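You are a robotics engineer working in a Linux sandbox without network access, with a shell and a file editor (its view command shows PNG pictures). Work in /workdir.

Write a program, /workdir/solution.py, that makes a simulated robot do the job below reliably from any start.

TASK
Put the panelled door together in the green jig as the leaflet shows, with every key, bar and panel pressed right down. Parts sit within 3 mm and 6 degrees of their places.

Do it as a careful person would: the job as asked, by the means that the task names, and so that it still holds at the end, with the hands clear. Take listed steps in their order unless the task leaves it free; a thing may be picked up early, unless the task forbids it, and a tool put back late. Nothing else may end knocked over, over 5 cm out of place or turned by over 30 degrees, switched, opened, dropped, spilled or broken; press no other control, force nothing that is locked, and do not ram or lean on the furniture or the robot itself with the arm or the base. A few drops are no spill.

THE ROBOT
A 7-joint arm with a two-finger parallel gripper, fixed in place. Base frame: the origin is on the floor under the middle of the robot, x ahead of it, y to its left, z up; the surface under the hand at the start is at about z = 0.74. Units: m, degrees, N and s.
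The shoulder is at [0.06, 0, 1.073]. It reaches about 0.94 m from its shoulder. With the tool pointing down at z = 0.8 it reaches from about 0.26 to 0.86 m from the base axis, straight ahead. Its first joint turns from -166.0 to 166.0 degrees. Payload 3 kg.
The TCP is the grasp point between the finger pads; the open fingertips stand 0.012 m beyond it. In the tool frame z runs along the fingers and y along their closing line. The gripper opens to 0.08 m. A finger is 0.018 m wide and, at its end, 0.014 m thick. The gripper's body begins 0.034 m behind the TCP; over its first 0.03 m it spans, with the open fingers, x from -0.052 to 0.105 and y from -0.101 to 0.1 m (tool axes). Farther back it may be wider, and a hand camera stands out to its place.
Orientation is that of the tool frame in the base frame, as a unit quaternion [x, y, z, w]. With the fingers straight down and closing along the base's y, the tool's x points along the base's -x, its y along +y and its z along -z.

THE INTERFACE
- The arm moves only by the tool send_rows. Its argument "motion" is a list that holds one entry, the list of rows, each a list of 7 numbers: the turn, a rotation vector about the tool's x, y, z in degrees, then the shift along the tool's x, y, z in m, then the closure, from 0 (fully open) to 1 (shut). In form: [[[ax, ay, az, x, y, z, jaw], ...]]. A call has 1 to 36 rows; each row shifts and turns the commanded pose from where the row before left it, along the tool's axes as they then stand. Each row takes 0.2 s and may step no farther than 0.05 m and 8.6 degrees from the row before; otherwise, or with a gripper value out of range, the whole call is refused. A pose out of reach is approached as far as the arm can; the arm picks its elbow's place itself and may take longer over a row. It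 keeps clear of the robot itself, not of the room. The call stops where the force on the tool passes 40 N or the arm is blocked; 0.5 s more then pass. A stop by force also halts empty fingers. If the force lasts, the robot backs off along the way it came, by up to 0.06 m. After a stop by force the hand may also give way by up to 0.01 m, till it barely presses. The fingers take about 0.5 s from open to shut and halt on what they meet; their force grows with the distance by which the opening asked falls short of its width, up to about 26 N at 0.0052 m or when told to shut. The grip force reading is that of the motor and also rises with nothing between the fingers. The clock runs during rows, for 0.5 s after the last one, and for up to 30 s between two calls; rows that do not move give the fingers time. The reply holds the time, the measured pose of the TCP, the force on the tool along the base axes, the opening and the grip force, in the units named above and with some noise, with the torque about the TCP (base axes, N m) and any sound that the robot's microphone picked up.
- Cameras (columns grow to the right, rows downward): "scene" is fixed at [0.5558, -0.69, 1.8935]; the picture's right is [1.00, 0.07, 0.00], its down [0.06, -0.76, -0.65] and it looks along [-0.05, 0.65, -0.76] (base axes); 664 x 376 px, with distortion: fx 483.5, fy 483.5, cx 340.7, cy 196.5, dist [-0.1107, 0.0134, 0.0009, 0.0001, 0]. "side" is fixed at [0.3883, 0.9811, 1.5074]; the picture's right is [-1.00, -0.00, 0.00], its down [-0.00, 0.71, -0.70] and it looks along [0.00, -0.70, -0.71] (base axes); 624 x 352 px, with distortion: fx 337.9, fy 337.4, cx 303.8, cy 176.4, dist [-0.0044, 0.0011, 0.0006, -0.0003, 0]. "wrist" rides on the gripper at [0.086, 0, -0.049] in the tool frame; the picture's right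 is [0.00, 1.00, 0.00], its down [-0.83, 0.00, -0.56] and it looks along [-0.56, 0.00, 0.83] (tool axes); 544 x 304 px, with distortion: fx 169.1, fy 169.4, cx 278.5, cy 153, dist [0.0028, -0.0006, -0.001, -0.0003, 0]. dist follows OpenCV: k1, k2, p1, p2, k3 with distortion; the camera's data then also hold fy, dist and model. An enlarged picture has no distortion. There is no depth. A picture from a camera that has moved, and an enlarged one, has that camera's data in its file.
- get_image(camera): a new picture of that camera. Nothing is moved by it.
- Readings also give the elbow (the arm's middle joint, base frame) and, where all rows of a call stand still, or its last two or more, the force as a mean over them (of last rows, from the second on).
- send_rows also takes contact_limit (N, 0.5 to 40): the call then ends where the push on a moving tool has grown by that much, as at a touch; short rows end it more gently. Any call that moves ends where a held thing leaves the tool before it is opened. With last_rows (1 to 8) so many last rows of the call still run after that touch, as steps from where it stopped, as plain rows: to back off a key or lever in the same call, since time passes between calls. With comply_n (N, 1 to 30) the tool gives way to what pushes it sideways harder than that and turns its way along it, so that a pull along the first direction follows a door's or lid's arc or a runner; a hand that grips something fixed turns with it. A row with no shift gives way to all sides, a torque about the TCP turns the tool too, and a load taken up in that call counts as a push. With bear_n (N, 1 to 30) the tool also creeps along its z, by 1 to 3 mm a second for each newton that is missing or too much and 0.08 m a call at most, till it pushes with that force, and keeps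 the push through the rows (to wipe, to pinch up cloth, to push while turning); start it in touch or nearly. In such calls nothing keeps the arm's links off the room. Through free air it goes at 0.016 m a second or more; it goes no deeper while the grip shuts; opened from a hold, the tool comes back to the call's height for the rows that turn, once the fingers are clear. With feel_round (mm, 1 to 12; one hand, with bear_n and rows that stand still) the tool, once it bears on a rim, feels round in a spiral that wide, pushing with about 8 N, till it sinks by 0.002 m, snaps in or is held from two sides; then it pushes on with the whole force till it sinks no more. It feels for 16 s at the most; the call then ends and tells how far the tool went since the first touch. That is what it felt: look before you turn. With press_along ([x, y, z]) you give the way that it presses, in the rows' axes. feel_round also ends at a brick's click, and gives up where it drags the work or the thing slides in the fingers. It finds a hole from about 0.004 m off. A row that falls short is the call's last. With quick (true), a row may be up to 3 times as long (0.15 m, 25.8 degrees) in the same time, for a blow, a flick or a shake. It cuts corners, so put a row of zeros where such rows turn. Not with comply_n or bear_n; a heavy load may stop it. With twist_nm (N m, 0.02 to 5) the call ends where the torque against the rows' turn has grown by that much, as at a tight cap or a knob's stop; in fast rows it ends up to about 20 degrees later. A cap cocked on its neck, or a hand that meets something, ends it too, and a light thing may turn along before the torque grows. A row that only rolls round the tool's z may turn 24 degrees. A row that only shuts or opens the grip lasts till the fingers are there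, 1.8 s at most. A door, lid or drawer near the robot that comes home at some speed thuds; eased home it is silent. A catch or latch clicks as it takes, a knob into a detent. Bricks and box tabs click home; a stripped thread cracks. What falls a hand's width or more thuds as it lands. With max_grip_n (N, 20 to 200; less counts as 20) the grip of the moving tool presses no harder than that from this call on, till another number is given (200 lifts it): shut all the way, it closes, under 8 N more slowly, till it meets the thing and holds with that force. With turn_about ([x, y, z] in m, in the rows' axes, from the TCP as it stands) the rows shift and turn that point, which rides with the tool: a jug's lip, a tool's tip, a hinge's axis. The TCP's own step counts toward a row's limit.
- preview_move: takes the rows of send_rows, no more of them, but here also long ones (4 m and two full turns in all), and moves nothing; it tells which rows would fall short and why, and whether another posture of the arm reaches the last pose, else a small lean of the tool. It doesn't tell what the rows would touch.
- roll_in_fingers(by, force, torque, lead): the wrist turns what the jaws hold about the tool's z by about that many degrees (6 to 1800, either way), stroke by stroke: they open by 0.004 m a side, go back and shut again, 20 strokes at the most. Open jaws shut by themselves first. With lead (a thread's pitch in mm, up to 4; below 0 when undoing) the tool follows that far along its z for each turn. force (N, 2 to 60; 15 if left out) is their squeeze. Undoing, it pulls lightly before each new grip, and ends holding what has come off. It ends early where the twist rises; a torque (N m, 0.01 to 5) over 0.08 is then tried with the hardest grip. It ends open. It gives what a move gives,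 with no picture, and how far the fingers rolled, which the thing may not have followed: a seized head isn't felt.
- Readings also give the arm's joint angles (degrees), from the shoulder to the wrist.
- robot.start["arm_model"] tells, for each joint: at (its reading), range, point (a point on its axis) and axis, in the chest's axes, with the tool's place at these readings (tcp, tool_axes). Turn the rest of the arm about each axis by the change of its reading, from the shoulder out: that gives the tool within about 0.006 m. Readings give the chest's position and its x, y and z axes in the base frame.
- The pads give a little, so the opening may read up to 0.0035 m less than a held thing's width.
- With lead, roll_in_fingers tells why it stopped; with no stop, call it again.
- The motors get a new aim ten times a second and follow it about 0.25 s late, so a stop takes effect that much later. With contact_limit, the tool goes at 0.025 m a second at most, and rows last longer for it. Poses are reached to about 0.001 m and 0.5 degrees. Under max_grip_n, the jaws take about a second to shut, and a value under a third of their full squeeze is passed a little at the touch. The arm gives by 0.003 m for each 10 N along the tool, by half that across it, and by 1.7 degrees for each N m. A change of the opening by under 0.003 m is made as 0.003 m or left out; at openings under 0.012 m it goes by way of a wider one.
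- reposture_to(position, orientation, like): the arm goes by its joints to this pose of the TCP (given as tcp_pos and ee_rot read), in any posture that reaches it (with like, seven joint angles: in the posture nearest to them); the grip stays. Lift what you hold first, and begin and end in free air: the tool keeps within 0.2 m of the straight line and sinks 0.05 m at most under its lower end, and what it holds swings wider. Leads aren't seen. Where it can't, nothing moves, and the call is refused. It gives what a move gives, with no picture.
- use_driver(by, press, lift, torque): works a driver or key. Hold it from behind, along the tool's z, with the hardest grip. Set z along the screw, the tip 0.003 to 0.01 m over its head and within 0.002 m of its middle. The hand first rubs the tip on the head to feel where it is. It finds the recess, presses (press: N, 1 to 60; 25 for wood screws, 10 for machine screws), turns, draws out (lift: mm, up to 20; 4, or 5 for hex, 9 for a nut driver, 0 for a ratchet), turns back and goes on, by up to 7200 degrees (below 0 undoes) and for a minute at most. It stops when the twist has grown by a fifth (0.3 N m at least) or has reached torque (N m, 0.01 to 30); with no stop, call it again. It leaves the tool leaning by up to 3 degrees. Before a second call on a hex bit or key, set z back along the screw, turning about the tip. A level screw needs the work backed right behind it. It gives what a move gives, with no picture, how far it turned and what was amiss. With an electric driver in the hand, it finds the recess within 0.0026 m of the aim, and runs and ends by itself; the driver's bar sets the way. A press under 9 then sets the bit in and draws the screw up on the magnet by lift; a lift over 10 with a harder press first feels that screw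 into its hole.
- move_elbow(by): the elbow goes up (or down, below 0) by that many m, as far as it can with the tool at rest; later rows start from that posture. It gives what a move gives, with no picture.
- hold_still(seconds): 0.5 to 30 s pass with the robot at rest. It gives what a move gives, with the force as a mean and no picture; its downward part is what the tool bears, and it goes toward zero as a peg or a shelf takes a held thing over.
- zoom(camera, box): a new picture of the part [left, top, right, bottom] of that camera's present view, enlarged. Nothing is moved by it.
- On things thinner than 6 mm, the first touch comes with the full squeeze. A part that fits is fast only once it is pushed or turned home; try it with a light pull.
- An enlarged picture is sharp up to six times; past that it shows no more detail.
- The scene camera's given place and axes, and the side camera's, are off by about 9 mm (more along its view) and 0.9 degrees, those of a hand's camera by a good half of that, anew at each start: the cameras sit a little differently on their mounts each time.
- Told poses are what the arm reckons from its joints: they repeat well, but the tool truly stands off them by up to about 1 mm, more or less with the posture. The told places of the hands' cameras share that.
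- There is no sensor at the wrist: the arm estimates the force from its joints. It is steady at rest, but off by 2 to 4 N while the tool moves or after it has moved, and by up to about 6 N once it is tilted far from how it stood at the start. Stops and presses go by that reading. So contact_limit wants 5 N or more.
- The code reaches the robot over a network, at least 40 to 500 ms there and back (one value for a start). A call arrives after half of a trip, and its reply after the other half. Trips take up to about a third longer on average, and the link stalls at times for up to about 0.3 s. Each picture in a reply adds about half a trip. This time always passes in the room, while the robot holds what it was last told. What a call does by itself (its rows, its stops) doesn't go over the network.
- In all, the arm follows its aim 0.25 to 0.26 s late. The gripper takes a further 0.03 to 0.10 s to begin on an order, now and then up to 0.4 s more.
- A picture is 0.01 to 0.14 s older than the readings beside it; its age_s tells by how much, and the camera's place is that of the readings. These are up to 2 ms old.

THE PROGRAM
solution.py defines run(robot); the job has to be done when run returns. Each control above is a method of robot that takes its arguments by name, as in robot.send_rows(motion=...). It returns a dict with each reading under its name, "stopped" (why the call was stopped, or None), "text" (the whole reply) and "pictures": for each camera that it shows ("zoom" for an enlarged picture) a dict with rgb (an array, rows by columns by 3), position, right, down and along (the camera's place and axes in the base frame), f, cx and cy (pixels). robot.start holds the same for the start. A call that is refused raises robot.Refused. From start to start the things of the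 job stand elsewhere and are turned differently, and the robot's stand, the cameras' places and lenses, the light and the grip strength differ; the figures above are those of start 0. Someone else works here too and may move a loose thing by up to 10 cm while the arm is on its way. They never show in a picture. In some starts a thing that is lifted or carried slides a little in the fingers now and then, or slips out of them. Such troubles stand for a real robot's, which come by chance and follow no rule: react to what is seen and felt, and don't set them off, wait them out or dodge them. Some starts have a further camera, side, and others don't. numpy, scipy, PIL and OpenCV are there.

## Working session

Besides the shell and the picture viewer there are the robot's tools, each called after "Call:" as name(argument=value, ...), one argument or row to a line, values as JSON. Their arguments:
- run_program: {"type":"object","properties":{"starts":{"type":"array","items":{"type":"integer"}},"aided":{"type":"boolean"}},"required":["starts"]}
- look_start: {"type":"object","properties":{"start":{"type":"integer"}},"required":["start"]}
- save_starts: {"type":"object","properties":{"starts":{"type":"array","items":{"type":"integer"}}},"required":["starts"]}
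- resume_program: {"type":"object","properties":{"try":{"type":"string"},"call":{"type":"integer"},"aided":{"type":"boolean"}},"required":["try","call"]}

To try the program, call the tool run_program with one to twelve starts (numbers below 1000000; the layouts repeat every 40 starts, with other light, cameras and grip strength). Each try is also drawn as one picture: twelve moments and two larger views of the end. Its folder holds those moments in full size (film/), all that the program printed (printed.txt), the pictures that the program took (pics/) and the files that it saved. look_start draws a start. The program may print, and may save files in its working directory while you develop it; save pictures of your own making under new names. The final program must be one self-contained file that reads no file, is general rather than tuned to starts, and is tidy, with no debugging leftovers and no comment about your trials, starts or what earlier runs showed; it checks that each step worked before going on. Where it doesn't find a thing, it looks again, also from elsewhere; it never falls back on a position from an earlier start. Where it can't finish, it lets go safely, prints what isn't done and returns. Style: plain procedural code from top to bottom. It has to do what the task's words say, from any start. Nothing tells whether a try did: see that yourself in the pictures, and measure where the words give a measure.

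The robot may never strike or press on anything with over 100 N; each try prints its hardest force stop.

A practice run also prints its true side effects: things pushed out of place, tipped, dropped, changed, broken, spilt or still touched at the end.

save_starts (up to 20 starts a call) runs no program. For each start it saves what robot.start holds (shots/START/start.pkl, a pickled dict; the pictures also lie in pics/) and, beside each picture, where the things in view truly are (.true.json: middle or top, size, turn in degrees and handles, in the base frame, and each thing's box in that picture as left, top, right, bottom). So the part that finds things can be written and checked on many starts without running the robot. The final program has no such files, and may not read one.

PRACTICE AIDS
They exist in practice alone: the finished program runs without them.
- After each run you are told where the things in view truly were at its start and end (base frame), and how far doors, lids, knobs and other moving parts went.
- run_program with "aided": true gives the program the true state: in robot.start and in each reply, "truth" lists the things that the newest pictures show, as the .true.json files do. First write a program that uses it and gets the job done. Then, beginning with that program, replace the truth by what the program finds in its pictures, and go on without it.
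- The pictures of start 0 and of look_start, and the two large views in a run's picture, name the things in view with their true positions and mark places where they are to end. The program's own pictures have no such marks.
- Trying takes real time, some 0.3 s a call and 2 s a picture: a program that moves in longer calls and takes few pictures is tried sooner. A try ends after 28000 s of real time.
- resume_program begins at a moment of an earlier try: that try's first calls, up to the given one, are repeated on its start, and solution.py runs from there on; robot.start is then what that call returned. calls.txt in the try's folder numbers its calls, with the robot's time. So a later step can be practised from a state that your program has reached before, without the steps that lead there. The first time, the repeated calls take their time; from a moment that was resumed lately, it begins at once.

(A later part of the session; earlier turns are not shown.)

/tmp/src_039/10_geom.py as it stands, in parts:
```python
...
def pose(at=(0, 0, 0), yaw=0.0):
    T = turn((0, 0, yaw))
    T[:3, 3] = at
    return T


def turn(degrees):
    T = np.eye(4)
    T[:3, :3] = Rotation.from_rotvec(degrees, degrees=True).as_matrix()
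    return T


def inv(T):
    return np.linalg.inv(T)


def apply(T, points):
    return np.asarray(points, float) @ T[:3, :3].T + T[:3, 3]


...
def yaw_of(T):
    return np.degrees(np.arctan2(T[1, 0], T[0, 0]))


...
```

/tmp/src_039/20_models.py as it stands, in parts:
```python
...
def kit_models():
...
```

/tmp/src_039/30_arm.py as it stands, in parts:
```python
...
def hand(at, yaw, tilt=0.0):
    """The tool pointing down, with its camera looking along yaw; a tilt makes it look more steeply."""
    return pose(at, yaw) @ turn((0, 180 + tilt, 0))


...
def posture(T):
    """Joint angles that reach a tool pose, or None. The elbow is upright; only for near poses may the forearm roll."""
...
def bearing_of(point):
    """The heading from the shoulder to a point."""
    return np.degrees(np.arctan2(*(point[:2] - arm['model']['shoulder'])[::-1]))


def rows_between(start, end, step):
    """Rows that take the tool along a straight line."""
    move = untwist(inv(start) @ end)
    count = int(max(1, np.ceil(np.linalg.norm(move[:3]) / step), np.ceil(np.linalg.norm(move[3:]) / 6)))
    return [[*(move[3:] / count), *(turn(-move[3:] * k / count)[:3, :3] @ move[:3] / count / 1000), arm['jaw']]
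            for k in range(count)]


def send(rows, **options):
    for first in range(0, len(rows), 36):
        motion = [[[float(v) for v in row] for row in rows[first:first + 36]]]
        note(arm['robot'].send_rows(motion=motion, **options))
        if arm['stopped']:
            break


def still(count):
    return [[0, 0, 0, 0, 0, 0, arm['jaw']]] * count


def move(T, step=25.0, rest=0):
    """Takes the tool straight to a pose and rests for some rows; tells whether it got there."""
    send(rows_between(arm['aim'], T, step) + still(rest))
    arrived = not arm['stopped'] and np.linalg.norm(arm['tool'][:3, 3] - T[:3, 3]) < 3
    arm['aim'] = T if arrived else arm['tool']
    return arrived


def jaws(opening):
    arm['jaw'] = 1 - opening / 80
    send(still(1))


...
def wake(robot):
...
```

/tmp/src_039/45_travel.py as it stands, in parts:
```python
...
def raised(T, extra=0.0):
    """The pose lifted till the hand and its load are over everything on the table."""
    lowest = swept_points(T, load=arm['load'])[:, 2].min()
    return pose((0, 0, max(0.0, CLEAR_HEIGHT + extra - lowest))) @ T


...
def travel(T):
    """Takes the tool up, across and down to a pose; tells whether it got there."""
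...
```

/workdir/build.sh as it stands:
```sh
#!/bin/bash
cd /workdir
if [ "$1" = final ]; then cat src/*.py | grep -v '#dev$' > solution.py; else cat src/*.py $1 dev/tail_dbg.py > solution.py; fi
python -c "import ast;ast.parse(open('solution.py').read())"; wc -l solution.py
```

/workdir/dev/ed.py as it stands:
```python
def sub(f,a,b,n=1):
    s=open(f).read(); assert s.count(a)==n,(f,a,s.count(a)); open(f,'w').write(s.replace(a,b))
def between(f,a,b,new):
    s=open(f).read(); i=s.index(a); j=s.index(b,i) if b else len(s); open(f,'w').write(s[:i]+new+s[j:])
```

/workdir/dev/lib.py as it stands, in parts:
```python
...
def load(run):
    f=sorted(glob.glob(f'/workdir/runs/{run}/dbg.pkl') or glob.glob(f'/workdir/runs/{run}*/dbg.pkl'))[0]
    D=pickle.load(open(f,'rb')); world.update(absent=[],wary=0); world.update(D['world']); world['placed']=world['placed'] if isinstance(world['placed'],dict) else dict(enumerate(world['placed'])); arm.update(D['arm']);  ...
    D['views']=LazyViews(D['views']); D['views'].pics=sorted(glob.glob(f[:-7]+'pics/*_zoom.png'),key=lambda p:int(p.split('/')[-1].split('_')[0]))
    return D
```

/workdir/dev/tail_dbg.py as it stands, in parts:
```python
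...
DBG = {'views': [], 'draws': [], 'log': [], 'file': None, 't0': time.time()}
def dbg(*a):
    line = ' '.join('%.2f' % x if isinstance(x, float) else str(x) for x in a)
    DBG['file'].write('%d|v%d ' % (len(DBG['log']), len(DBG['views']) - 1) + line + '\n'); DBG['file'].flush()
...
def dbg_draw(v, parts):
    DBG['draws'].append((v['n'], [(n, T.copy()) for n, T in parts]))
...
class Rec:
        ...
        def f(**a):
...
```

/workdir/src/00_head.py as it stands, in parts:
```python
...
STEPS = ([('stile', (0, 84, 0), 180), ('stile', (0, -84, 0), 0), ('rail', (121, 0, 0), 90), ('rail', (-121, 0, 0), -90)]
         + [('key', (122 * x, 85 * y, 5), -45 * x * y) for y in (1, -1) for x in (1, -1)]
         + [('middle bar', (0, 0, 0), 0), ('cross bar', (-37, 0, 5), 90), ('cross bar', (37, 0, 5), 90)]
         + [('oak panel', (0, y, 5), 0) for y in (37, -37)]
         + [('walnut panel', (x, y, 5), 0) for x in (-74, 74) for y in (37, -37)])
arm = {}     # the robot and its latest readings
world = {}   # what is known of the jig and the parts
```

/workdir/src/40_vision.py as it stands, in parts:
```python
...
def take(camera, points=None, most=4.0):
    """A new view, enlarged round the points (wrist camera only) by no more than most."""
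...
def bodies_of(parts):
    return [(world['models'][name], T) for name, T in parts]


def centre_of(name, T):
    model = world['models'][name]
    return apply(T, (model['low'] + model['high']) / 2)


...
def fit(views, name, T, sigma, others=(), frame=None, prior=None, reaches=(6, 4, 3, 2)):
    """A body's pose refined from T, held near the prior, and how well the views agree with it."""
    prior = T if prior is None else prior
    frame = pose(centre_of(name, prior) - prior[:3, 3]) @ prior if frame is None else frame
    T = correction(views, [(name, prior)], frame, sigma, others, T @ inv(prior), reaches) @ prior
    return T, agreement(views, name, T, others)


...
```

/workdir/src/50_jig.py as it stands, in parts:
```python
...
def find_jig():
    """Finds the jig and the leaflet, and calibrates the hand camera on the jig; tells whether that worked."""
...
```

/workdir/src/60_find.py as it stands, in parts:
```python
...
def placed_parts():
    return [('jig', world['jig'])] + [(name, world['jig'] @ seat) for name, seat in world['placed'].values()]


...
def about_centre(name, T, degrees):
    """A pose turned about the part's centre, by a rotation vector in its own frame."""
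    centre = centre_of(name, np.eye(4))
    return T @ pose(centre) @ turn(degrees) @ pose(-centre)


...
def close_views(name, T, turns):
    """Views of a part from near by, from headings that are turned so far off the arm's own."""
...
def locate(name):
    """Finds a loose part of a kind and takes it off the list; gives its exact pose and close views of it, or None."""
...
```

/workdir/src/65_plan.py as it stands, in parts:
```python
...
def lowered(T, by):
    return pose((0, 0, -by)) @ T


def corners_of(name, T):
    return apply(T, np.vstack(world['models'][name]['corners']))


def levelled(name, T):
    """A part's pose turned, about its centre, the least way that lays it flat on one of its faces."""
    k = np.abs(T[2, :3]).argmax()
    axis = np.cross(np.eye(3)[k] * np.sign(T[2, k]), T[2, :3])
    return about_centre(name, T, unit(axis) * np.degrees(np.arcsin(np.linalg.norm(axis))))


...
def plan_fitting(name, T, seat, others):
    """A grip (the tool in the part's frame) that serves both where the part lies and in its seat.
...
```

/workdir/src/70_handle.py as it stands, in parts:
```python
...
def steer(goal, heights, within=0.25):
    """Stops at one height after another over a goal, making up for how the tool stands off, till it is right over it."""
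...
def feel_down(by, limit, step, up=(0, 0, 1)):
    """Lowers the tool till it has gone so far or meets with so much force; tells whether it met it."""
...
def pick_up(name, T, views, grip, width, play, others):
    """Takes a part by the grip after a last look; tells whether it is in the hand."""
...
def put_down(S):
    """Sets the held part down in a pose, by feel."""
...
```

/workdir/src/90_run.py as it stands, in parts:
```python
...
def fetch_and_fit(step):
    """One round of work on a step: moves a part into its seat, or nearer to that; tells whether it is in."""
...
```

View /workdir/start0/pics/000_scene.png

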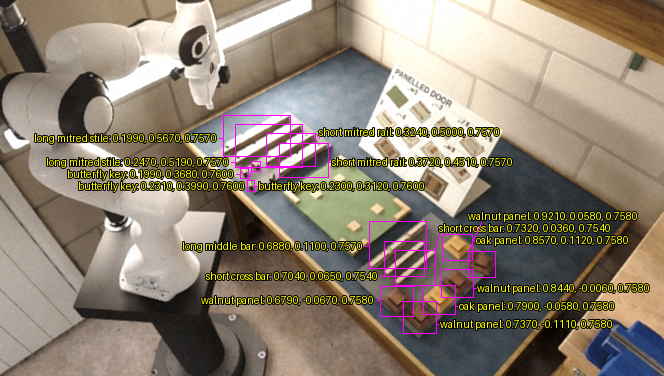

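```bash
cd /workdir && export OMP_NUM_THREADS=1 && cat > /tmp/t1.py <<'E'
exec(open('/workdir/dev/lib.py').read())
for run,calls in (('045_start92',(470,475)),('045_start91',(478,482,500)),('045_start97',(444,488,494,520)),('045_start94',(476,480))):
    D=load(run)
    for c in calls:
        for k in range(c,c+6):
            o=D['log'][k][2]
            if isinstance(o,dict) and o.get('truth'):
                t=o['truth']; t=t['things'] if isinstance(t,dict) else t
                L=[x for x in t if 'cross' in x['name']]
                if L:
                    for x in L: print(run,k,{a:b for a,b in x.items() if a not in('name','box','size')})
                    break
E
python /tmp/t1.py | cut -c1-300; python dev/show2.py "[('045_start92',[-98,-99]),('045_start91',[-99,-102]),('045_start97',[-92,-102,-103]),('045_start94',[-92])]" 2 1; cat src/10_geom.py src/50_jig.py
```

```text
045_start92 470 {'centre': [0.438, 0.292, 0.766], 'yaw': 45.0, 'tilt': 0, 'foot_top_z': [0.759, 0.772]}
045_start92 470 {'centre': [0.591, 0.124, 0.746], 'yaw': 42.0, 'tilt': 90, 'foot_top_z': [0.74, 0.752]}
045_start92 475 {'centre': [0.438, 0.292, 0.766], 'yaw': 45.0, 'tilt': 0, 'foot_top_z': [0.759, 0.772]}
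045_start92 475 {'centre': [0.591, 0.124, 0.746], 'yaw': 42.0, 'tilt': 90, 'foot_top_z': [0.74, 0.752]}
045_start91 478 {'centre': [0.564, 0.215, 0.778], 'yaw': 42.0, 'tilt': 0, 'foot_top_z': [0.772, 0.785]}
045_start91 478 {'centre': [0.685, -0.035, 0.754], 'yaw': 47.0, 'tilt': 0, 'foot_top_z': [0.748, 0.761]}
045_start91 482 {'centre': [0.564, 0.215, 0.778], 'yaw': 42.0, 'tilt': 0, 'foot_top_z': [0.772, 0.785]}
045_start91 482 {'centre': [0.685, -0.035, 0.754], 'yaw': 47.0, 'tilt': 0, 'foot_top_z': [0.748, 0.761]}
045_start91 500 {'centre': [0.564, 0.215, 0.778], 'yaw': 42.0, 'tilt': 0, 'foot_top_z': [0.772, 0.785]}
045_start91 500 {'centre': [0.685, -0.035, 0.754], 'yaw': 47.0, 'tilt': 0, 'foot_top_z': [0.748, 0.761]}
045_start97 444 {'centre': [0.516, -0.153, 0.774], 'yaw': 0.0, 'tilt': 134, 'foot_top_z': [0.765, 0.783]}
045_start97 444 {'centre': [0.483, -0.507, 0.754], 'yaw': -8.0, 'tilt': 0, 'foot_top_z': [0.748, 0.761]}
045_start97 488 {'centre': [0.516, -0.153, 0.774], 'yaw': 0.0, 'tilt': 134, 'foot_top_z': [0.765, 0.783]}
045_start97 488 {'centre': [0.553, 0.052, 0.754], 'yaw': -11.0, 'tilt': 0, 'foot_top_z': [0.748, 0.761]}
045_start97 494 {'centre': [0.516, -0.153, 0.774], 'yaw': 0.0, 'tilt': 134, 'foot_top_z': [0.765, 0.783]}
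045_start97 494 {'centre': [0.553, 0.052, 0.754], 'yaw': -11.0, 'tilt': 0, 'foot_top_z': [0.748, 0.761]}
045_start97 520 {'centre': [0.516, -0.153, 0.774], 'yaw': 0.0, 'tilt': 134, 'foot_top_z': [0.765, 0.783]}
045_start97 520 {'centre': [0.506, 0.169, 0.754], 'yaw': 0.0, 'tilt': 0, 'foot_top_z': [0.748, 0.761]}
045_start94 476 {'centre': [0.466, -0.103, 0.765], 'yaw': 0.0, 'tilt': 0, 'foot_top_z': [0.759, 0.772]}
045_start94 476 {'centre': [0.466, -0.178, 0.774], 'yaw': 0.0, 'tilt': 56, 'foot_top_z': [0.766, 0.783]}
045_start94 480 {'centre': [0.466, -0.103, 0.765], 'yaw': 0.0, 'tilt': 0, 'foot_top_z': [0.759, 0.772]}
045_start94 480 {'centre': [0.466, -0.178, 0.774], 'yaw': 0.0, 'tilt': 56, 'foot_top_z': [0.766, 0.783]}
# ---------------------------------------------------------------- poses (4 x 4, lengths in mm)

def pose(at=(0, 0, 0), yaw=0.0):
    T = turn((0, 0, yaw))
    T[:3, 3] = at
    return T


def turn(degrees):
    T = np.eye(4)
    T[:3, :3] = Rotation.from_rotvec(degrees, degrees=True).as_matrix()
    return T


def inv(T):
    return np.linalg.inv(T)


def apply(T, points):
    return np.asarray(points, float) @ T[:3, :3].T + T[:3, 3]


def twist(v):
    """The pose of a shift (mm) and a rotation vector (degrees)."""
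    return pose(v[:3]) @ turn(v[3:])


def untwist(T):
    return np.r_[T[:3, 3], Rotation.from_matrix(T[:3, :3]).as_rotvec(degrees=True)]


def yaw_of(T):
    return np.degrees(np.arctan2(T[1, 0], T[0, 0]))


def lean_of(T):
    return np.degrees(np.arccos(np.clip(T[2, 2], -1, 1)))


def unit(v):
    return v / (np.linalg.norm(v, axis=-1, keepdims=True) + 1e-12)


# ---------------------------------------------------------------- solids made of convex pieces

def plane(normal, point):
    n = unit(np.array(normal, float))
    return np.r_[n, -n @ point]


def prism(outline, z0, z1, bevel=0.0, rise=None, foot=0.0):
    """Planes round a convex, anticlockwise outline; the top rim may be bevelled and the foot chamfered."""
    rise = bevel if rise is None else rise
    planes = [plane((0, 0, -1), (0, 0, z0)), plane((0, 0, 1), (0, 0, z1))]
    for a, b in zip(outline, outline[1:] + outline[:1]):
        n = unit(np.array([b[1] - a[1], a[0] - b[0]], float))
        planes.append(plane((*n, 0), (*a, 0)))
        if bevel:
            planes.append(plane((*(n * rise), bevel), (*a, z1 - rise)))
        if foot:
            planes.append(plane((*n, -1), (*a, z0 + foot)))
    return np.array(planes)


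def block(x0, x1, y0, y1, z0, z1, bevel=0.0, rise=None, foot=0.0):
    (x0, x1), (y0, y1) = sorted((x0, x1)), sorted((y0, y1))
    return prism([(x0, y0), (x1, y0), (x1, y1), (x0, y1)], z0, z1, bevel, rise, foot)


def piece_edges(planes):
    """Ends of the edges of a convex piece."""
    i, j = np.triu_indices(len(planes), 1)
    along = np.cross(planes[i, :3], planes[j, :3])
    crossing = np.linalg.norm(along, axis=1) > 1e-3
    i, j, along = i[crossing], j[crossing], unit(along[crossing])
    foot = np.linalg.solve(np.stack([planes[i, :3], planes[j, :3], along], 1),
                           np.stack([-planes[i, 3], -planes[j, 3], 0 * i], 1)[..., None])[..., 0]
    lo, hi = clip_lines(foot @ planes[:, :3].T + planes[:, 3] - 1e-6, along @ planes[:, :3].T)
    real = hi - lo > 0.05
    return (foot + lo[:, None] * along)[real], (foot + hi[:, None] * along)[real]


def clip_lines(offset, slope):
    """The stretch of each line on which offset + t * slope < 0 for all planes (last axis)."""
    slope = np.where(np.abs(slope) < 1e-9, 1e-12, slope)
    t = -offset / slope
    return np.where(slope < 0, t, -1e6).max(-1), np.where(slope > 0, t, 1e6).min(-1)


def cut(pieces, hole):
    """The convex pieces that are left when a convex hole is taken out."""
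    left = []
    for piece in pieces:
        if not has_volume(np.vstack([piece, hole])):
            left.append(piece)
            continue
        for k in range(len(hole)):
            rest = np.vstack([piece, hole[:k], -hole[k:k + 1]])
            if has_volume(rest):
                left.append(rest)
    return left


def has_volume(planes):
    return len(piece_edges(planes + (0, 0, 0, 0.02))[0]) >= 6


def distance(model, points):
    """About how far points lie outside a model; below zero within it."""
    planes = model['planes']
    heights = points.reshape(-1, 3) @ planes[..., :3].reshape(-1, 3).T + planes[..., 3].ravel()
    return heights.reshape(*points.shape[:-1], *planes.shape[:2]).max(-1).min(-1)


def inside(model, points, margin=0.0):
    return distance(model, points) < margin


def solid(pieces, spacing=2.0):
    """A model: planes and corners of its pieces, and points with directions along its true edges."""
    corners = [np.unique(np.vstack(piece_edges(p)).round(3), axis=0) for p in pieces]
    pieces = [np.unique(p[(np.abs(c @ p[:, :3].T + p[:, 3]) < 0.01).sum(0) >= 3].round(9), axis=0)
              for p, c in zip(pieces, corners)]
    most = max(len(p) for p in pieces)
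    model = {'planes': np.array([np.vstack([p] + [p[:1]] * (most - len(p))) for p in pieces]),
             'corners': corners, 'spacing': spacing}
    ring = np.radians(np.arange(2.1, 360, 10))[:, None]
    points, ways = [], []
    for piece in pieces:
        for a, b in zip(*piece_edges(piece)):
            count = int(round(np.linalg.norm(b - a) / spacing))
            along = unit(b - a)
            u = unit(np.cross(along, (0.3, 0.5, 0.8)))
            spots = a + (b - a) * (np.arange(count)[:, None] + 0.5) / max(count, 1)
            filled = inside(model, spots[:, None] + 0.1 * (np.cos(ring) * u + np.sin(ring) * np.cross(along, u))).sum(1)
            for spot in spots[(filled != len(ring) // 2) & (filled != len(ring))]:
                points.append(spot)
                ways.append(along)
    points, ways = np.array(points), np.array(ways)
    twins = [j for i, j in cKDTree(points).query_pairs(0.3 * spacing)
             if np.linalg.norm(np.cross(points[j] - points[i], ways[i])) < 0.05 and abs(ways[i] @ ways[j]) > 0.999]
    model['points'], model['ways'] = np.delete(points, twins, 0), np.delete(ways, twins, 0)
    model['low'], model['high'] = np.vstack(corners).min(0), np.vstack(corners).max(0)
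    lattice = np.stack(np.meshgrid(*[np.arange(a + 2, b, max(5, spacing)) for a, b in zip(model['low'], model['high'])]), -1).reshape(-1, 3)
    model['core'] = lattice[inside(model, lattice)]
    return model


def hidden(points, eye, bodies):
    """Which points the bodies, pairs of model and pose, hide from the eye."""
    result = np.zeros(len(points), bool)
    for model, T in bodies:
        start, end = apply(inv(T), points), apply(inv(T), eye)
        way = unit(end - start)
        lo, hi = clip_lines(np.hstack([model['low'] - start, start - model['high']]), np.hstack([-way, way]))
        near = np.flatnonzero(~result & (hi > np.maximum(lo, 0)))
        normals = model['planes'][..., :3]
        lo, hi = clip_lines(np.einsum('nc,kmc->nkm', start[near], normals) + model['planes'][..., 3] + 0.01,
                            np.einsum('nc,kmc->nkm', way[near], normals))
        result[near] = (hi > np.maximum(lo, 0) + 0.02).any(1)
    return result



# ---------------------------------------------------------------- the jig and the hand camera

def best_matches(plan, pattern, yaws):
    """For each point of a plan view, how well a pattern matches at the best of the yaws, and that yaw."""
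    best, at = np.full(plan.shape, -9, np.float32), np.zeros(plan.shape)
    for yaw in yaws:
        spin = cv2.getRotationMatrix2D((len(pattern) // 2,) * 2, -float(yaw), 1)
        score = cv2.filter2D(plan, -1, cv2.warpAffine(pattern, spin, pattern.shape), borderType=cv2.BORDER_REPLICATE)
        at[score > best] = yaw
        best = np.maximum(best, score)
    return best, at


def green_plate(view, middle, half):
    """The likeliest pose of the jig in a view, from its colour, and how well it matches."""
    ground = grid(pose((*middle, JIG_HEIGHT)), half, 5)
    pixels = project(view, ground)
    r, g, b = np.log(sample(cv2.blur(view['image'], (3, 3)), pixels) + 8).transpose(2, 0, 1)
    green = np.clip(np.minimum(g - r + 0.45 * (g - b) - 0.03, g - b - 0.08) / 0.1, 0, 1) * in_picture(view, pixels)
    local, model = grid(np.eye(4), 230, 5), world['models']['jig']
    bare = inside(model, local - (0, 0, 1)) & ~inside(model, local + (0, 0, 1))
    pattern = (2 * bare - 1.0 * inside(model, local - (0, 0, 1), 20)) / bare.sum()
    score, yaws = best_matches(green, pattern.astype(np.float32), range(0, 180, 2))
    J = pose(ground.reshape(-1, 3)[score.argmax()], yaws.flat[score.argmax()])
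    return J @ pose(yaw=180 * (J[:2, 1] @ J[:2, 3] < 0)), score.max()


def sighting(view, T):
    """The jig as one view has it: the tool's pose, the jig's pose in the camera, and the weight of that."""
    model = world['models']['jig']
    points, gain, _, weight = edge_equations(view, model, T, outline(view, model, T, [], 2.5), 2)
    A = jacobian_in(T, points, gain)
    spread = np.linalg.inv(A.T @ (A * weight[:, None])) + np.diag([0.2] * 3 + [0.03] * 3) ** 2
    return view['tool'], inv(view['eye']) @ T, np.linalg.cholesky(np.linalg.inv(spread)).T


def mount_misfit(x, J, sightings):
    J, mount = J @ twist(x[6:]), arm['told mount'] @ twist(x[:6])
    errors = [weight @ untwist(inv(tool @ mount @ seen) @ J) for tool, seen, weight in sightings]
    return np.hstack(errors + [x[:3] / 8, x[3:6], J[:2, 2] / 0.001])


def calibrate(views, J):
    """Finds the hand camera's true mount and the jig's pose from several views of the jig; None if they disagree."""
    turns = np.vstack([np.c_[np.eye(3), v['reading'][:3, :3]] for v in views] + [0.3 * np.eye(3, 6)])
    shifts = np.hstack([(v['told'] - v['reading'])[:3, 3] for v in views] + [np.zeros(3)])
    arm['offset'], place = np.split(np.linalg.lstsq(turns, shifts, rcond=None)[0], 2)
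    arm['told mount'] = arm['mount'] = pose(place)
    arm['mount'][:3, :3] = Rotation.from_matrix([(inv(v['reading']) @ v['told'])[:3, :3] for v in views]).mean().as_matrix()
    for doubt in (24, 8, 3, 0):
        sightings = []
        for view in views:
            mount_view(view)
            T = search([view], 'jig', J, doubt * np.array([1, 1, 0.7, 0, 0, 0.12]), step=1.5 + doubt / 10)
            T, agreed = fit([view], 'jig', T, (3, 3, 3, 0.3, 0.3, 1), reaches=(6, 4, 3, 2) if doubt > 3 else (3, 2))
            if agreed > 0.5:
                sightings.append(sighting(view, T))
        if len(sightings) < 3:
            return None
        best = least_squares(mount_misfit, np.zeros(12), args=(J, sightings), loss='soft_l1', f_scale=2)
        J, arm['mount'] = J @ twist(best.x[6:]), arm['told mount'] @ twist(best.x[:6])
    for view in views:
        mount_view(view)
    return J if len(sightings) > 3 and np.mean(best.fun ** 2) < 4 else None


def box_of(name, T, margin=0.0):
    """The corners of a box round a body."""
    model = world['models'][name]
    return apply(T, list(itertools.product(*zip(model['low'] - margin, model['high'] + margin))))


def set_jig(J):
    """Takes a pose for the jig, and keeps the room behind it free till the leaflet is found."""
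    world.update(jig=J, leaflet=J @ pose((0, 160, TABLE_HEIGHT - JIG_HEIGHT)) @ turn((60, 0, 0)))


def find_jig():
    """Finds the jig and the leaflet, and calibrates the hand camera on the jig; tells whether that worked."""
    cameras = [camera for camera in ('scene', 'side') if camera in arm['robot'].start['pictures']]
    for attempt in range(4):
        J, match = green_plate(take(cameras[attempt % len(cameras)]), (400, 0), 800)
        if match < 0.45:
            aside = hand((350, 300 * (-1) ** attempt, 1100), 0)
            swing(aside, posture(aside))
            continue
        set_jig(J)
        heading = yaw_of(J) + 90
        wide = view_of(J[:3, 3], None, itertools.product((390, 430, 350), (heading, bearing_of(J[:3, 3])), (8, 0, 18)))
        J, match = green_plate(wide, J[:2, 3], 300) if wide else (J, 0)
        if match < 0.45:
            continue
        set_jig(J)
        stands = ((-110, 0, (6, 16)), (110, 0, (6, 16)), (0, 0, (3, 13)), (0, 0, (32, 24, 16)), (0, 90, (24, 14, 4)),
                  (0, -70, (24, 14, 4)), (0, 170, (9, 18, 0)))
        views = [view_of(apply(J, (along, 0, 0)), box_of('jig', J, 15),
                         itertools.product((270, 300, 330), [heading + turned + 7 * attempt], slants))
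                 for along, turned, slants in stands]
        views = [view for view in views if view]
        J = calibrate(views, J) if len(views) > 3 else None
        if J is not None:
            set_jig(J)
            mount_view(wide)
            foot = J @ pose((0, 205, TABLE_HEIGHT - JIG_HEIGHT))
            T = search([wide], 'leaflet', foot @ turn((60, 0, 0)), (110, 60, 0, 0, 0, 14), frame=foot, step=3)
            T, agreed = fit([wide] + views, 'leaflet', T, (9, 9, 1, 1, 0.2, 3), frame=foot, reaches=(8, 6, 4, 3))
            dbg('leaflet', (inv(J) @ T)[:3, 3], agreed, 'J', J[:3, 3], 'X', untwist(inv(arm['told mount']) @ arm['mount']))  #dev
            if agreed > 0.2:
                world['leaflet'] = T
            return True
    return False
```

View /tmp/a.png

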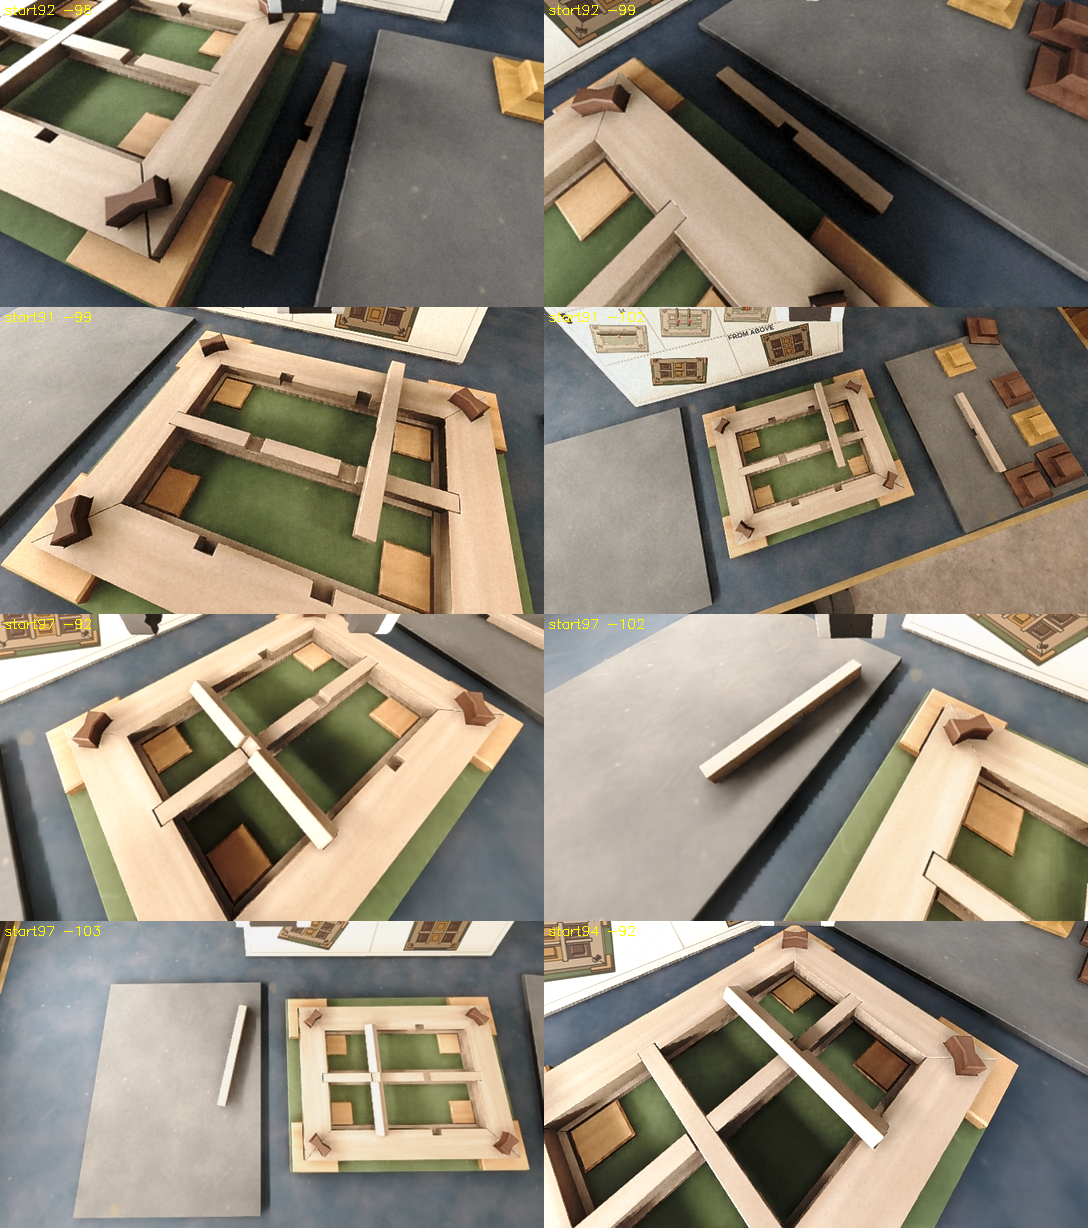

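```bash
cd /workdir && cat dev/ed.py && cat > dev/tail_r0.py <<'E'


def true_bar(near):
    take('wrist')
    t = DBG['log'][-1][2]['truth']; t = t['things'] if isinstance(t, dict) else t
    x = min((x for x in t if 'cross' in x['name']), key=lambda x: np.linalg.norm(np.array(x['centre']) * 1000 - near))
    return np.array(x['centre']) * 1000, x['yaw'], x['tilt'], x['foot_top_z']


def try_roll(T, sign, overlap, extra, rise, opening=30):
    name = 'cross bar'
    frame = pose(centre_of(name, T), yaw_of(T) + 180 * (sign < 0))
    x, y, z = apply(inv(frame), corners_of(name, T)).T
    arc = [apply(pose((0, y.max(), z.min())) @ turn((-a, 0, 0)), (0, -np.ptp(y), np.ptp(z) - overlap)) + (0, extra * a / 60, 0) for a in range(0, 61, 6)]
    arc = np.array([arc[0] - (0, 4, 0)] + arc); arc[:, 2] = arc[0, 2] + rise * (arc[:, 2] - arc[0, 2])
    h = min((0, 180), key=lambda h: -np.cos(np.radians(yaw_of(frame) + h - bearing_of(T[:3, 3]) - 30)))
    path = [frame @ hand(p + (0, opening / 2, 12), h) for p in arc]
    jaws(opening)
    travel(raised(path[0]))
    steer(path[0], (8, 4, 0))
    rows = []
    for a, b in zip(path, path[1:]): rows += rows_between(a, b, 1.5)
    send(rows + still(2))
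    arm['aim'] = arm['tool']
    dbg('rolled', arm['force'], arm['stopped'])
    move(raised(arm['aim']), 10)
    return frame @ pose((0, y.max(), z.min())) @ turn((-90, 0, 0)) @ pose((0, -y.max(), -z.min())) @ inv(frame) @ T


def run(robot):
    wake(robot)
    world.update(models=kit_models(), placed={}, loose=[], absent=[], spots=[], touches=[], wary=0)
    find_jig()
    for step in (0, 1):
        for _ in range(4):
            if fetch_and_fit(step): break
    name = 'cross bar'
    T, views = locate(name); others = placed_parts() + world['loose']
    grip, width, play, S = plan_fitting(name, T, pose(*STEPS[9][1:]), others)
    pick_up(name, T, views, grip, width, play, others)
    a, b = world['spots'][:2]
    yaw = np.degrees(np.arctan2(*(b - a)[1::-1]))
    rail = [S for n, S in world['loose'] if n == 'rail'][0]
    S = min((pose((a + b) / 2, yaw_of(rail) + k) for k in (0, 180)), key=lambda S: abs(posture(S @ grip)[6] + 30) if posture(S @ grip) is not None else 999)
    put_down(S)
    T = S
    out = []
    for k, (overlap, extra, rise) in enumerate([(3, 0, 1), (3, 0, 1), (3, 4, 1), (3, 4, 1), (2, 6, 0), (2, 6, 0), (4, 2, 1), (4, 2, 1)]):
        c, yaw, tilt, zz = true_bar(centre_of(name, T))
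        views = close_views(name, T, (-35, 35))
        # the true pose, from the truth's centre and the best of the four rolls
        level = pose(c, yaw + 180 * (np.cos(np.radians(yaw - yaw_of(T))) < 0)) @ pose(-centre_of(name, np.eye(4)))
        fits = [fit(views, name, about_centre(name, level, (r, 0, 0)), (1, 1, 1, 1, 1, 1), bodies_of(others)) for r in (0, 90, 180, 270)]
        T = levelled(name, max(fits, key=lambda f: f[1])[0])
        for view in views: dbg_draw(view, [(name, T)])
        dbg('state', k, c, yaw, tilt, zz, np.array([f[1] for f in fits]))
        sign = 1 if k % 4 < 2 else -1
        T = try_roll(T, sign, overlap, extra, rise)
        c2, yaw2, tilt2, zz = true_bar(centre_of(name, T))
        print(k, (overlap, extra, rise), 'tilt', tilt, '->', tilt2, 'moved', np.linalg.norm(c2 - c).round(1), 'yaw', yaw2 - yaw, np.array([f[1] for f in fits]))
E
./build.sh dev/tail_r0.py
```

```text
def sub(f,a,b,n=1):
    s=open(f).read(); assert s.count(a)==n,(f,a,s.count(a)); open(f,'w').write(s.replace(a,b))
def between(f,a,b,new):
    s=open(f).read(); i=s.index(a); j=s.index(b,i) if b else len(s); open(f,'w').write(s[:i]+new+s[j:])
1665 solution.py
```

Call:
run_program(
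  starts=[2,7,25],
  aided=true,
)

```text
start 2: the program ran to its end; ended at 337 s after 215 calls; force stops 0; side effects: none; picture: runs/046_start2/film.png
truly, at the start (base frame, m): long mitred stile middle [0.234, 0.485, 0.757], turned 39.0 degrees; short mitred rail middle [0.353, 0.406, 0.757], turned 39.0 degrees; short cross bar middle [0.729, -0.033, 0.754], turned 47.0 degrees; long mitred stile middle [0.277, 0.432, 0.757], turned 39.0 degrees; short mitred rail middle [0.396, 0.354, 0.757], turned 39.0 degrees; short cross bar middle [0.758, -0.06, 0.754], turned 47.0 degrees; long middle bar middle [0.71, 0.012, 0.757], turned 47.0 degrees; walnut panel middle [0.77, -0.207, 0.758], turned -43.0 degrees; walnut panel middle [0.872, -0.096, 0.758], turned -43.0 degrees; oak panel middle [0.821, -0.152, 0.758], turned -43.0 degrees; oak panel middle [0.88, 0.021, 0.758], turned -43.0 degrees; walnut panel middle [0.922, -0.041, 0.758], turned -43.0 degrees; walnut panel middle [0.71, -0.165, 0.758], turned -43.0 degrees; butterfly key middle [0.201, 0.31, 0.76], turned 6.0 degrees; butterfly key middle [0.241, 0.26, 0.76], turned -15.0 degrees; butterfly key middle [0.251, 0.315, 0.76], turned -45.0 degrees
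truly, at the end (base frame, m): long mitred stile middle [0.475, 0.135, 0.763], turned -45.0 degrees; short mitred rail middle [0.353, 0.406, 0.757], turned 39.0 degrees; short cross bar middle [0.253, 0.465, 0.754], turned 40.0 degrees; long mitred stile middle [0.593, 0.254, 0.763], turned 135.0 degrees; short mitred rail middle [0.396, 0.354, 0.757], turned 39.0 degrees; short cross bar middle [0.758, -0.06, 0.754], turned 47.0 degrees; long middle bar middle [0.71, 0.012, 0.757], turned 47.0 degrees; walnut panel middle [0.77, -0.207, 0.758], turned -43.0 degrees; walnut panel middle [0.871, -0.096, 0.758], turned -43.0 degrees; oak panel middle [0.82, -0.151, 0.758], turned -43.0 degrees; oak panel middle [0.88, 0.021, 0.758], turned -43.0 degrees; walnut panel middle [0.922, -0.041, 0.758], turned -43.0 degrees; walnut panel middle [0.71, -0.165, 0.758], turned -43.0 degrees; butterfly key middle [0.201, 0.31, 0.76], turned 6.0 degrees; butterfly key middle [0.241, 0.26, 0.76], turned -15.0 degrees; butterfly key middle [0.251, 0.315, 0.76], turned -45.0 degrees
0 (3, 0, 1) tilt 0 -> 0 moved 4.2 yaw 0.0 [0.86 0.65 0.47 0.68]
1 (3, 0, 1) tilt 0 -> 0 moved 3.2 yaw 0.0 [0.83 0.64 0.45 0.58]
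2 (3, 4, 1) tilt 0 -> 0 moved 4.5 yaw 0.0 [0.85 0.62 0.44 0.48]
3 (3, 4, 1) tilt 0 -> 0 moved 5.7 yaw 0.0 [0.93 0.69 0.45 0.7 ]
4 (2, 6, 0) tilt 0 -> 0 moved 20.6 yaw 0.0 [0.88 0.65 0.43 0.69]
5 (2, 6, 0) tilt 0 -> 0 moved 0.0 yaw 0.0 [0.85 0.64 0.41 0.61]
6 (4, 2, 1) tilt 0 -> 0 moved 1.4 yaw 0.0 [0.8  0.65 0.44 0.56]
7 (4, 2, 1) tilt 0 -> 0 moved 7.8 yaw 0.0 [0.8  0.64 0.44 0.6 ]
real 226 s; cpu 18 s; MB 378 calls 215 placed 2

start 7: the program ran to its end; ended at 341 s after 212 calls; force stops 0; side effects: none; picture: runs/046_start7/film.png
truly, at the start (base frame, m): long mitred stile middle [0.503, 0.311, 0.757], turned -4.0 degrees; short mitred rail middle [0.493, 0.18, 0.757], turned -3.0 degrees; short cross bar middle [0.424, -0.421, 0.754], turned 0.0 degrees; long mitred stile middle [0.455, 0.25, 0.757], turned -3.0 degrees; short mitred rail middle [0.489, 0.112, 0.757], turned -3.0 degrees; short cross bar middle [0.424, -0.461, 0.754], turned 0.0 degrees; long middle bar middle [0.444, -0.377, 0.757], turned 0.0 degrees; walnut panel middle [0.324, -0.569, 0.758], turned -90.0 degrees; walnut panel middle [0.474, -0.569, 0.758], turned -90.0 degrees; oak panel middle [0.399, -0.569, 0.758], turned -90.0 degrees; oak panel middle [0.566, -0.495, 0.758], turned -90.0 degrees; walnut panel middle [0.549, -0.569, 0.758], turned -90.0 degrees; walnut panel middle [0.314, -0.497, 0.758], turned -90.0 degrees; butterfly key middle [0.319, 0.212, 0.76], turned 150.0 degrees; butterfly key middle [0.27, 0.146, 0.747], turned 81.0 degrees; butterfly key middle [0.356, 0.181, 0.76], turned -87.0 degrees
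truly, at the end (base frame, m): long mitred stile middle [0.381, -0.14, 0.763], turned -90.0 degrees; short mitred rail middle [0.493, 0.18, 0.757], turned -3.0 degrees; short cross bar middle [0.48, 0.279, 0.754], turned -4.0 degrees; long mitred stile middle [0.549, -0.139, 0.763], turned 90.0 degrees; short mitred rail middle [0.489, 0.112, 0.757], turned -3.0 degrees; short cross bar middle [0.424, -0.461, 0.754], turned 0.0 degrees; long middle bar middle [0.444, -0.377, 0.757], turned 0.0 degrees; walnut panel middle [0.324, -0.569, 0.758], turned -90.0 degrees; walnut panel middle [0.474, -0.569, 0.758], turned -90.0 degrees; oak panel middle [0.399, -0.569, 0.758], turned -90.0 degrees; oak panel middle [0.566, -0.495, 0.758], turned -90.0 degrees; walnut panel middle [0.549, -0.569, 0.758], turned -90.0 degrees; walnut panel middle [0.314, -0.497, 0.758], turned -90.0 degrees; butterfly key middle [0.319, 0.212, 0.76], turned 150.0 degrees; butterfly key middle [0.27, 0.146, 0.747], turned 81.0 degrees; butterfly key middle [0.356, 0.181, 0.76], turned -87.0 degrees
0 (3, 0, 1) tilt 0 -> 0 moved 4.0 yaw 0.0 [0.9  0.64 0.4  0.5 ]
1 (3, 0, 1) tilt 0 -> 0 moved 3.2 yaw -1.0 [0.81 0.55 0.38 0.45]
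2 (3, 4, 1) tilt 0 -> 0 moved 5.1 yaw 0.0 [0.86 0.62 0.4  0.54]
3 (3, 4, 1) tilt 0 -> 0 moved 4.1 yaw 0.0 [0.83 0.57 0.4  0.56]
4 (2, 6, 0) tilt 0 -> 0 moved 0.0 yaw 0.0 [0.85 0.6  0.44 0.53]
5 (2, 6, 0) tilt 0 -> 0 moved 0.0 yaw 0.0 [0.82 0.56 0.41 0.58]
6 (4, 2, 1) tilt 0 -> 0 moved 0.0 yaw 0.0 [0.87 0.57 0.4  0.56]
7 (4, 2, 1) tilt 0 -> 0 moved 0.0 yaw 0.0 [0.83 0.62 0.41 0.6 ]
real 221 s; cpu 17 s; MB 381 calls 212 placed 2

start 25: the program ran to its end; ended at 317 s after 212 calls; force stops 0; side effects: none; picture: runs/046_start25/film.png
truly, at the start (base frame, m): long mitred stile middle [0.204, 0.587, 0.757], turned 43.0 degrees; short mitred rail middle [0.328, 0.516, 0.757], turned 43.0 degrees; short cross bar middle [0.714, 0.045, 0.754], turned 44.0 degrees; long mitred stile middle [0.251, 0.537, 0.757], turned 43.0 degrees; short mitred rail middle [0.374, 0.467, 0.757], turned 43.0 degrees; short cross bar middle [0.742, 0.016, 0.754], turned 44.0 degrees; long middle bar middle [0.698, 0.09, 0.757], turned 44.0 degrees; walnut panel middle [0.745, -0.131, 0.758], turned -46.0 degrees; walnut panel middle [0.853, -0.026, 0.758], turned -46.0 degrees; oak panel middle [0.799, -0.079, 0.758], turned -46.0 degrees; oak panel middle [0.867, 0.091, 0.758], turned -46.0 degrees; walnut panel middle [0.939, 0.037, 0.758], turned 13.0 degrees; walnut panel middle [0.688, -0.086, 0.758], turned -46.0 degrees; butterfly key middle [0.199, 0.388, 0.76], turned -57.0 degrees; butterfly key middle [0.237, 0.347, 0.76], turned -49.0 degrees; butterfly key middle [0.232, 0.418, 0.76], turned -41.0 degrees
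truly, at the end (base frame, m): long mitred stile middle [0.475, 0.206, 0.763], turned -45.0 degrees; short mitred rail middle [0.328, 0.516, 0.757], turned 43.0 degrees; short cross bar middle [0.236, 0.554, 0.754], turned 43.0 degrees; long mitred stile middle [0.594, 0.325, 0.763], turned 135.0 degrees; short mitred rail middle [0.374, 0.467, 0.757], turned 43.0 degrees; short cross bar middle [0.742, 0.016, 0.754], turned 44.0 degrees; long middle bar middle [0.698, 0.09, 0.757], turned 44.0 degrees; walnut panel middle [0.745, -0.131, 0.758], turned -46.0 degrees; walnut panel middle [0.853, -0.026, 0.758], turned -46.0 degrees; oak panel middle [0.799, -0.079, 0.758], turned -46.0 degrees; oak panel middle [0.867, 0.091, 0.758], turned -46.0 degrees; walnut panel middle [0.939, 0.037, 0.758], turned 13.0 degrees; walnut panel middle [0.688, -0.086, 0.758], turned -46.0 degrees; butterfly key middle [0.199, 0.388, 0.76], turned -57.0 degrees; butterfly key middle [0.237, 0.347, 0.76], turned -49.0 degrees; butterfly key middle [0.232, 0.418, 0.76], turned -41.0 degrees
0 (3, 0, 1) tilt 0 -> 0 moved 0.0 yaw 0.0 [0.77 0.66 0.49 0.69]
1 (3, 0, 1) tilt 0 -> 0 moved 4.2 yaw 0.0 [0.89 0.72 0.48 0.68]
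2 (3, 4, 1) tilt 0 -> 0 moved 7.1 yaw 0.0 [0.87 0.71 0.5  0.71]
3 (3, 4, 1) tilt 0 -> 0 moved 6.4 yaw 0.0 [0.69 0.6  0.45 0.61]
4 (2, 6, 0) tilt 0 -> 0 moved 0.0 yaw 0.0 [0.79 0.66 0.44 0.69]
5 (2, 6, 0) tilt 0 -> 0 moved 0.0 yaw 0.0 [0.86 0.7  0.48 0.68]
6 (4, 2, 1) tilt 0 -> 0 moved 1.4 yaw 0.0 [0.85 0.73 0.48 0.71]
7 (4, 2, 1) tilt 0 -> 0 moved 1.4 yaw 0.0 [0.86 0.72 0.48 0.74]
real 210 s; cpu 17 s; MB 380 calls 212 placed 2
```

```bash
cd /workdir && python - <<'E'
exec(open('dev/ed.py').read())
import shutil; shutil.copy('dev/tail_r0.py','dev/tail_r1.py')
f='dev/tail_r1.py'
between(f,'def try_roll','def run(',"""def try_roll(T, sign, d, bear, sink, opening=40):
    name = 'cross bar'
    frame = pose(centre_of(name, T), yaw_of(T) + 180 * (sign < 0))
    x, y, z = apply(inv(frame), corners_of(name, T)).T
    h = min((0, 180), key=lambda h: -np.cos(np.radians(yaw_of(frame) + h - bearing_of(T[:3, 3]) - 30)))
    top = frame @ hand((0, y.max() - d - opening / 2, z.max() + 12), h)
    jaws(opening)
    travel(raised(top))
    steer(top, (8, 5, 3))
    feel_down(9, 5, 0.7)
    dbg('touched', arm['tool'][2, 3] - top[2, 3], arm['force'])
    rows = rows_between(arm['aim'], pose(frame[:3, 1] * 20 - (0, 0, sink)) @ arm['aim'], 2)
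    if bear:
        send(still(2) + rows, bear_n=bear)
    else:
        move(lowered(arm['aim'], 0.8), 2)
        send(rows)
    arm['aim'] = arm['tool']
    dbg('rolled', arm['tool'][2, 3] - top[2, 3], arm['force'], arm['stopped'])
    move(raised(arm['aim']), 10)
    return frame @ pose((0, y.max(), z.min())) @ turn((-90, 0, 0)) @ pose((0, -y.max(), -z.min())) @ inv(frame) @ T


""")
sub(f,"[(3, 0, 1), (3, 0, 1), (3, 4, 1), (3, 4, 1), (2, 6, 0), (2, 6, 0), (4, 2, 1), (4, 2, 1)]","[(4, 4, 0), (4, 4, 0), (4, 0, 2), (4, 0, 2), (6, 4, 0), (6, 4, 0), (6, 0, 2), (6, 0, 2), (2.5, 4, 0), (2.5, 4, 0), (2.5, 0, 2), (2.5, 0, 2)]")
E
./build.sh dev/tail_r1.py
```

```text
1668 solution.py
```

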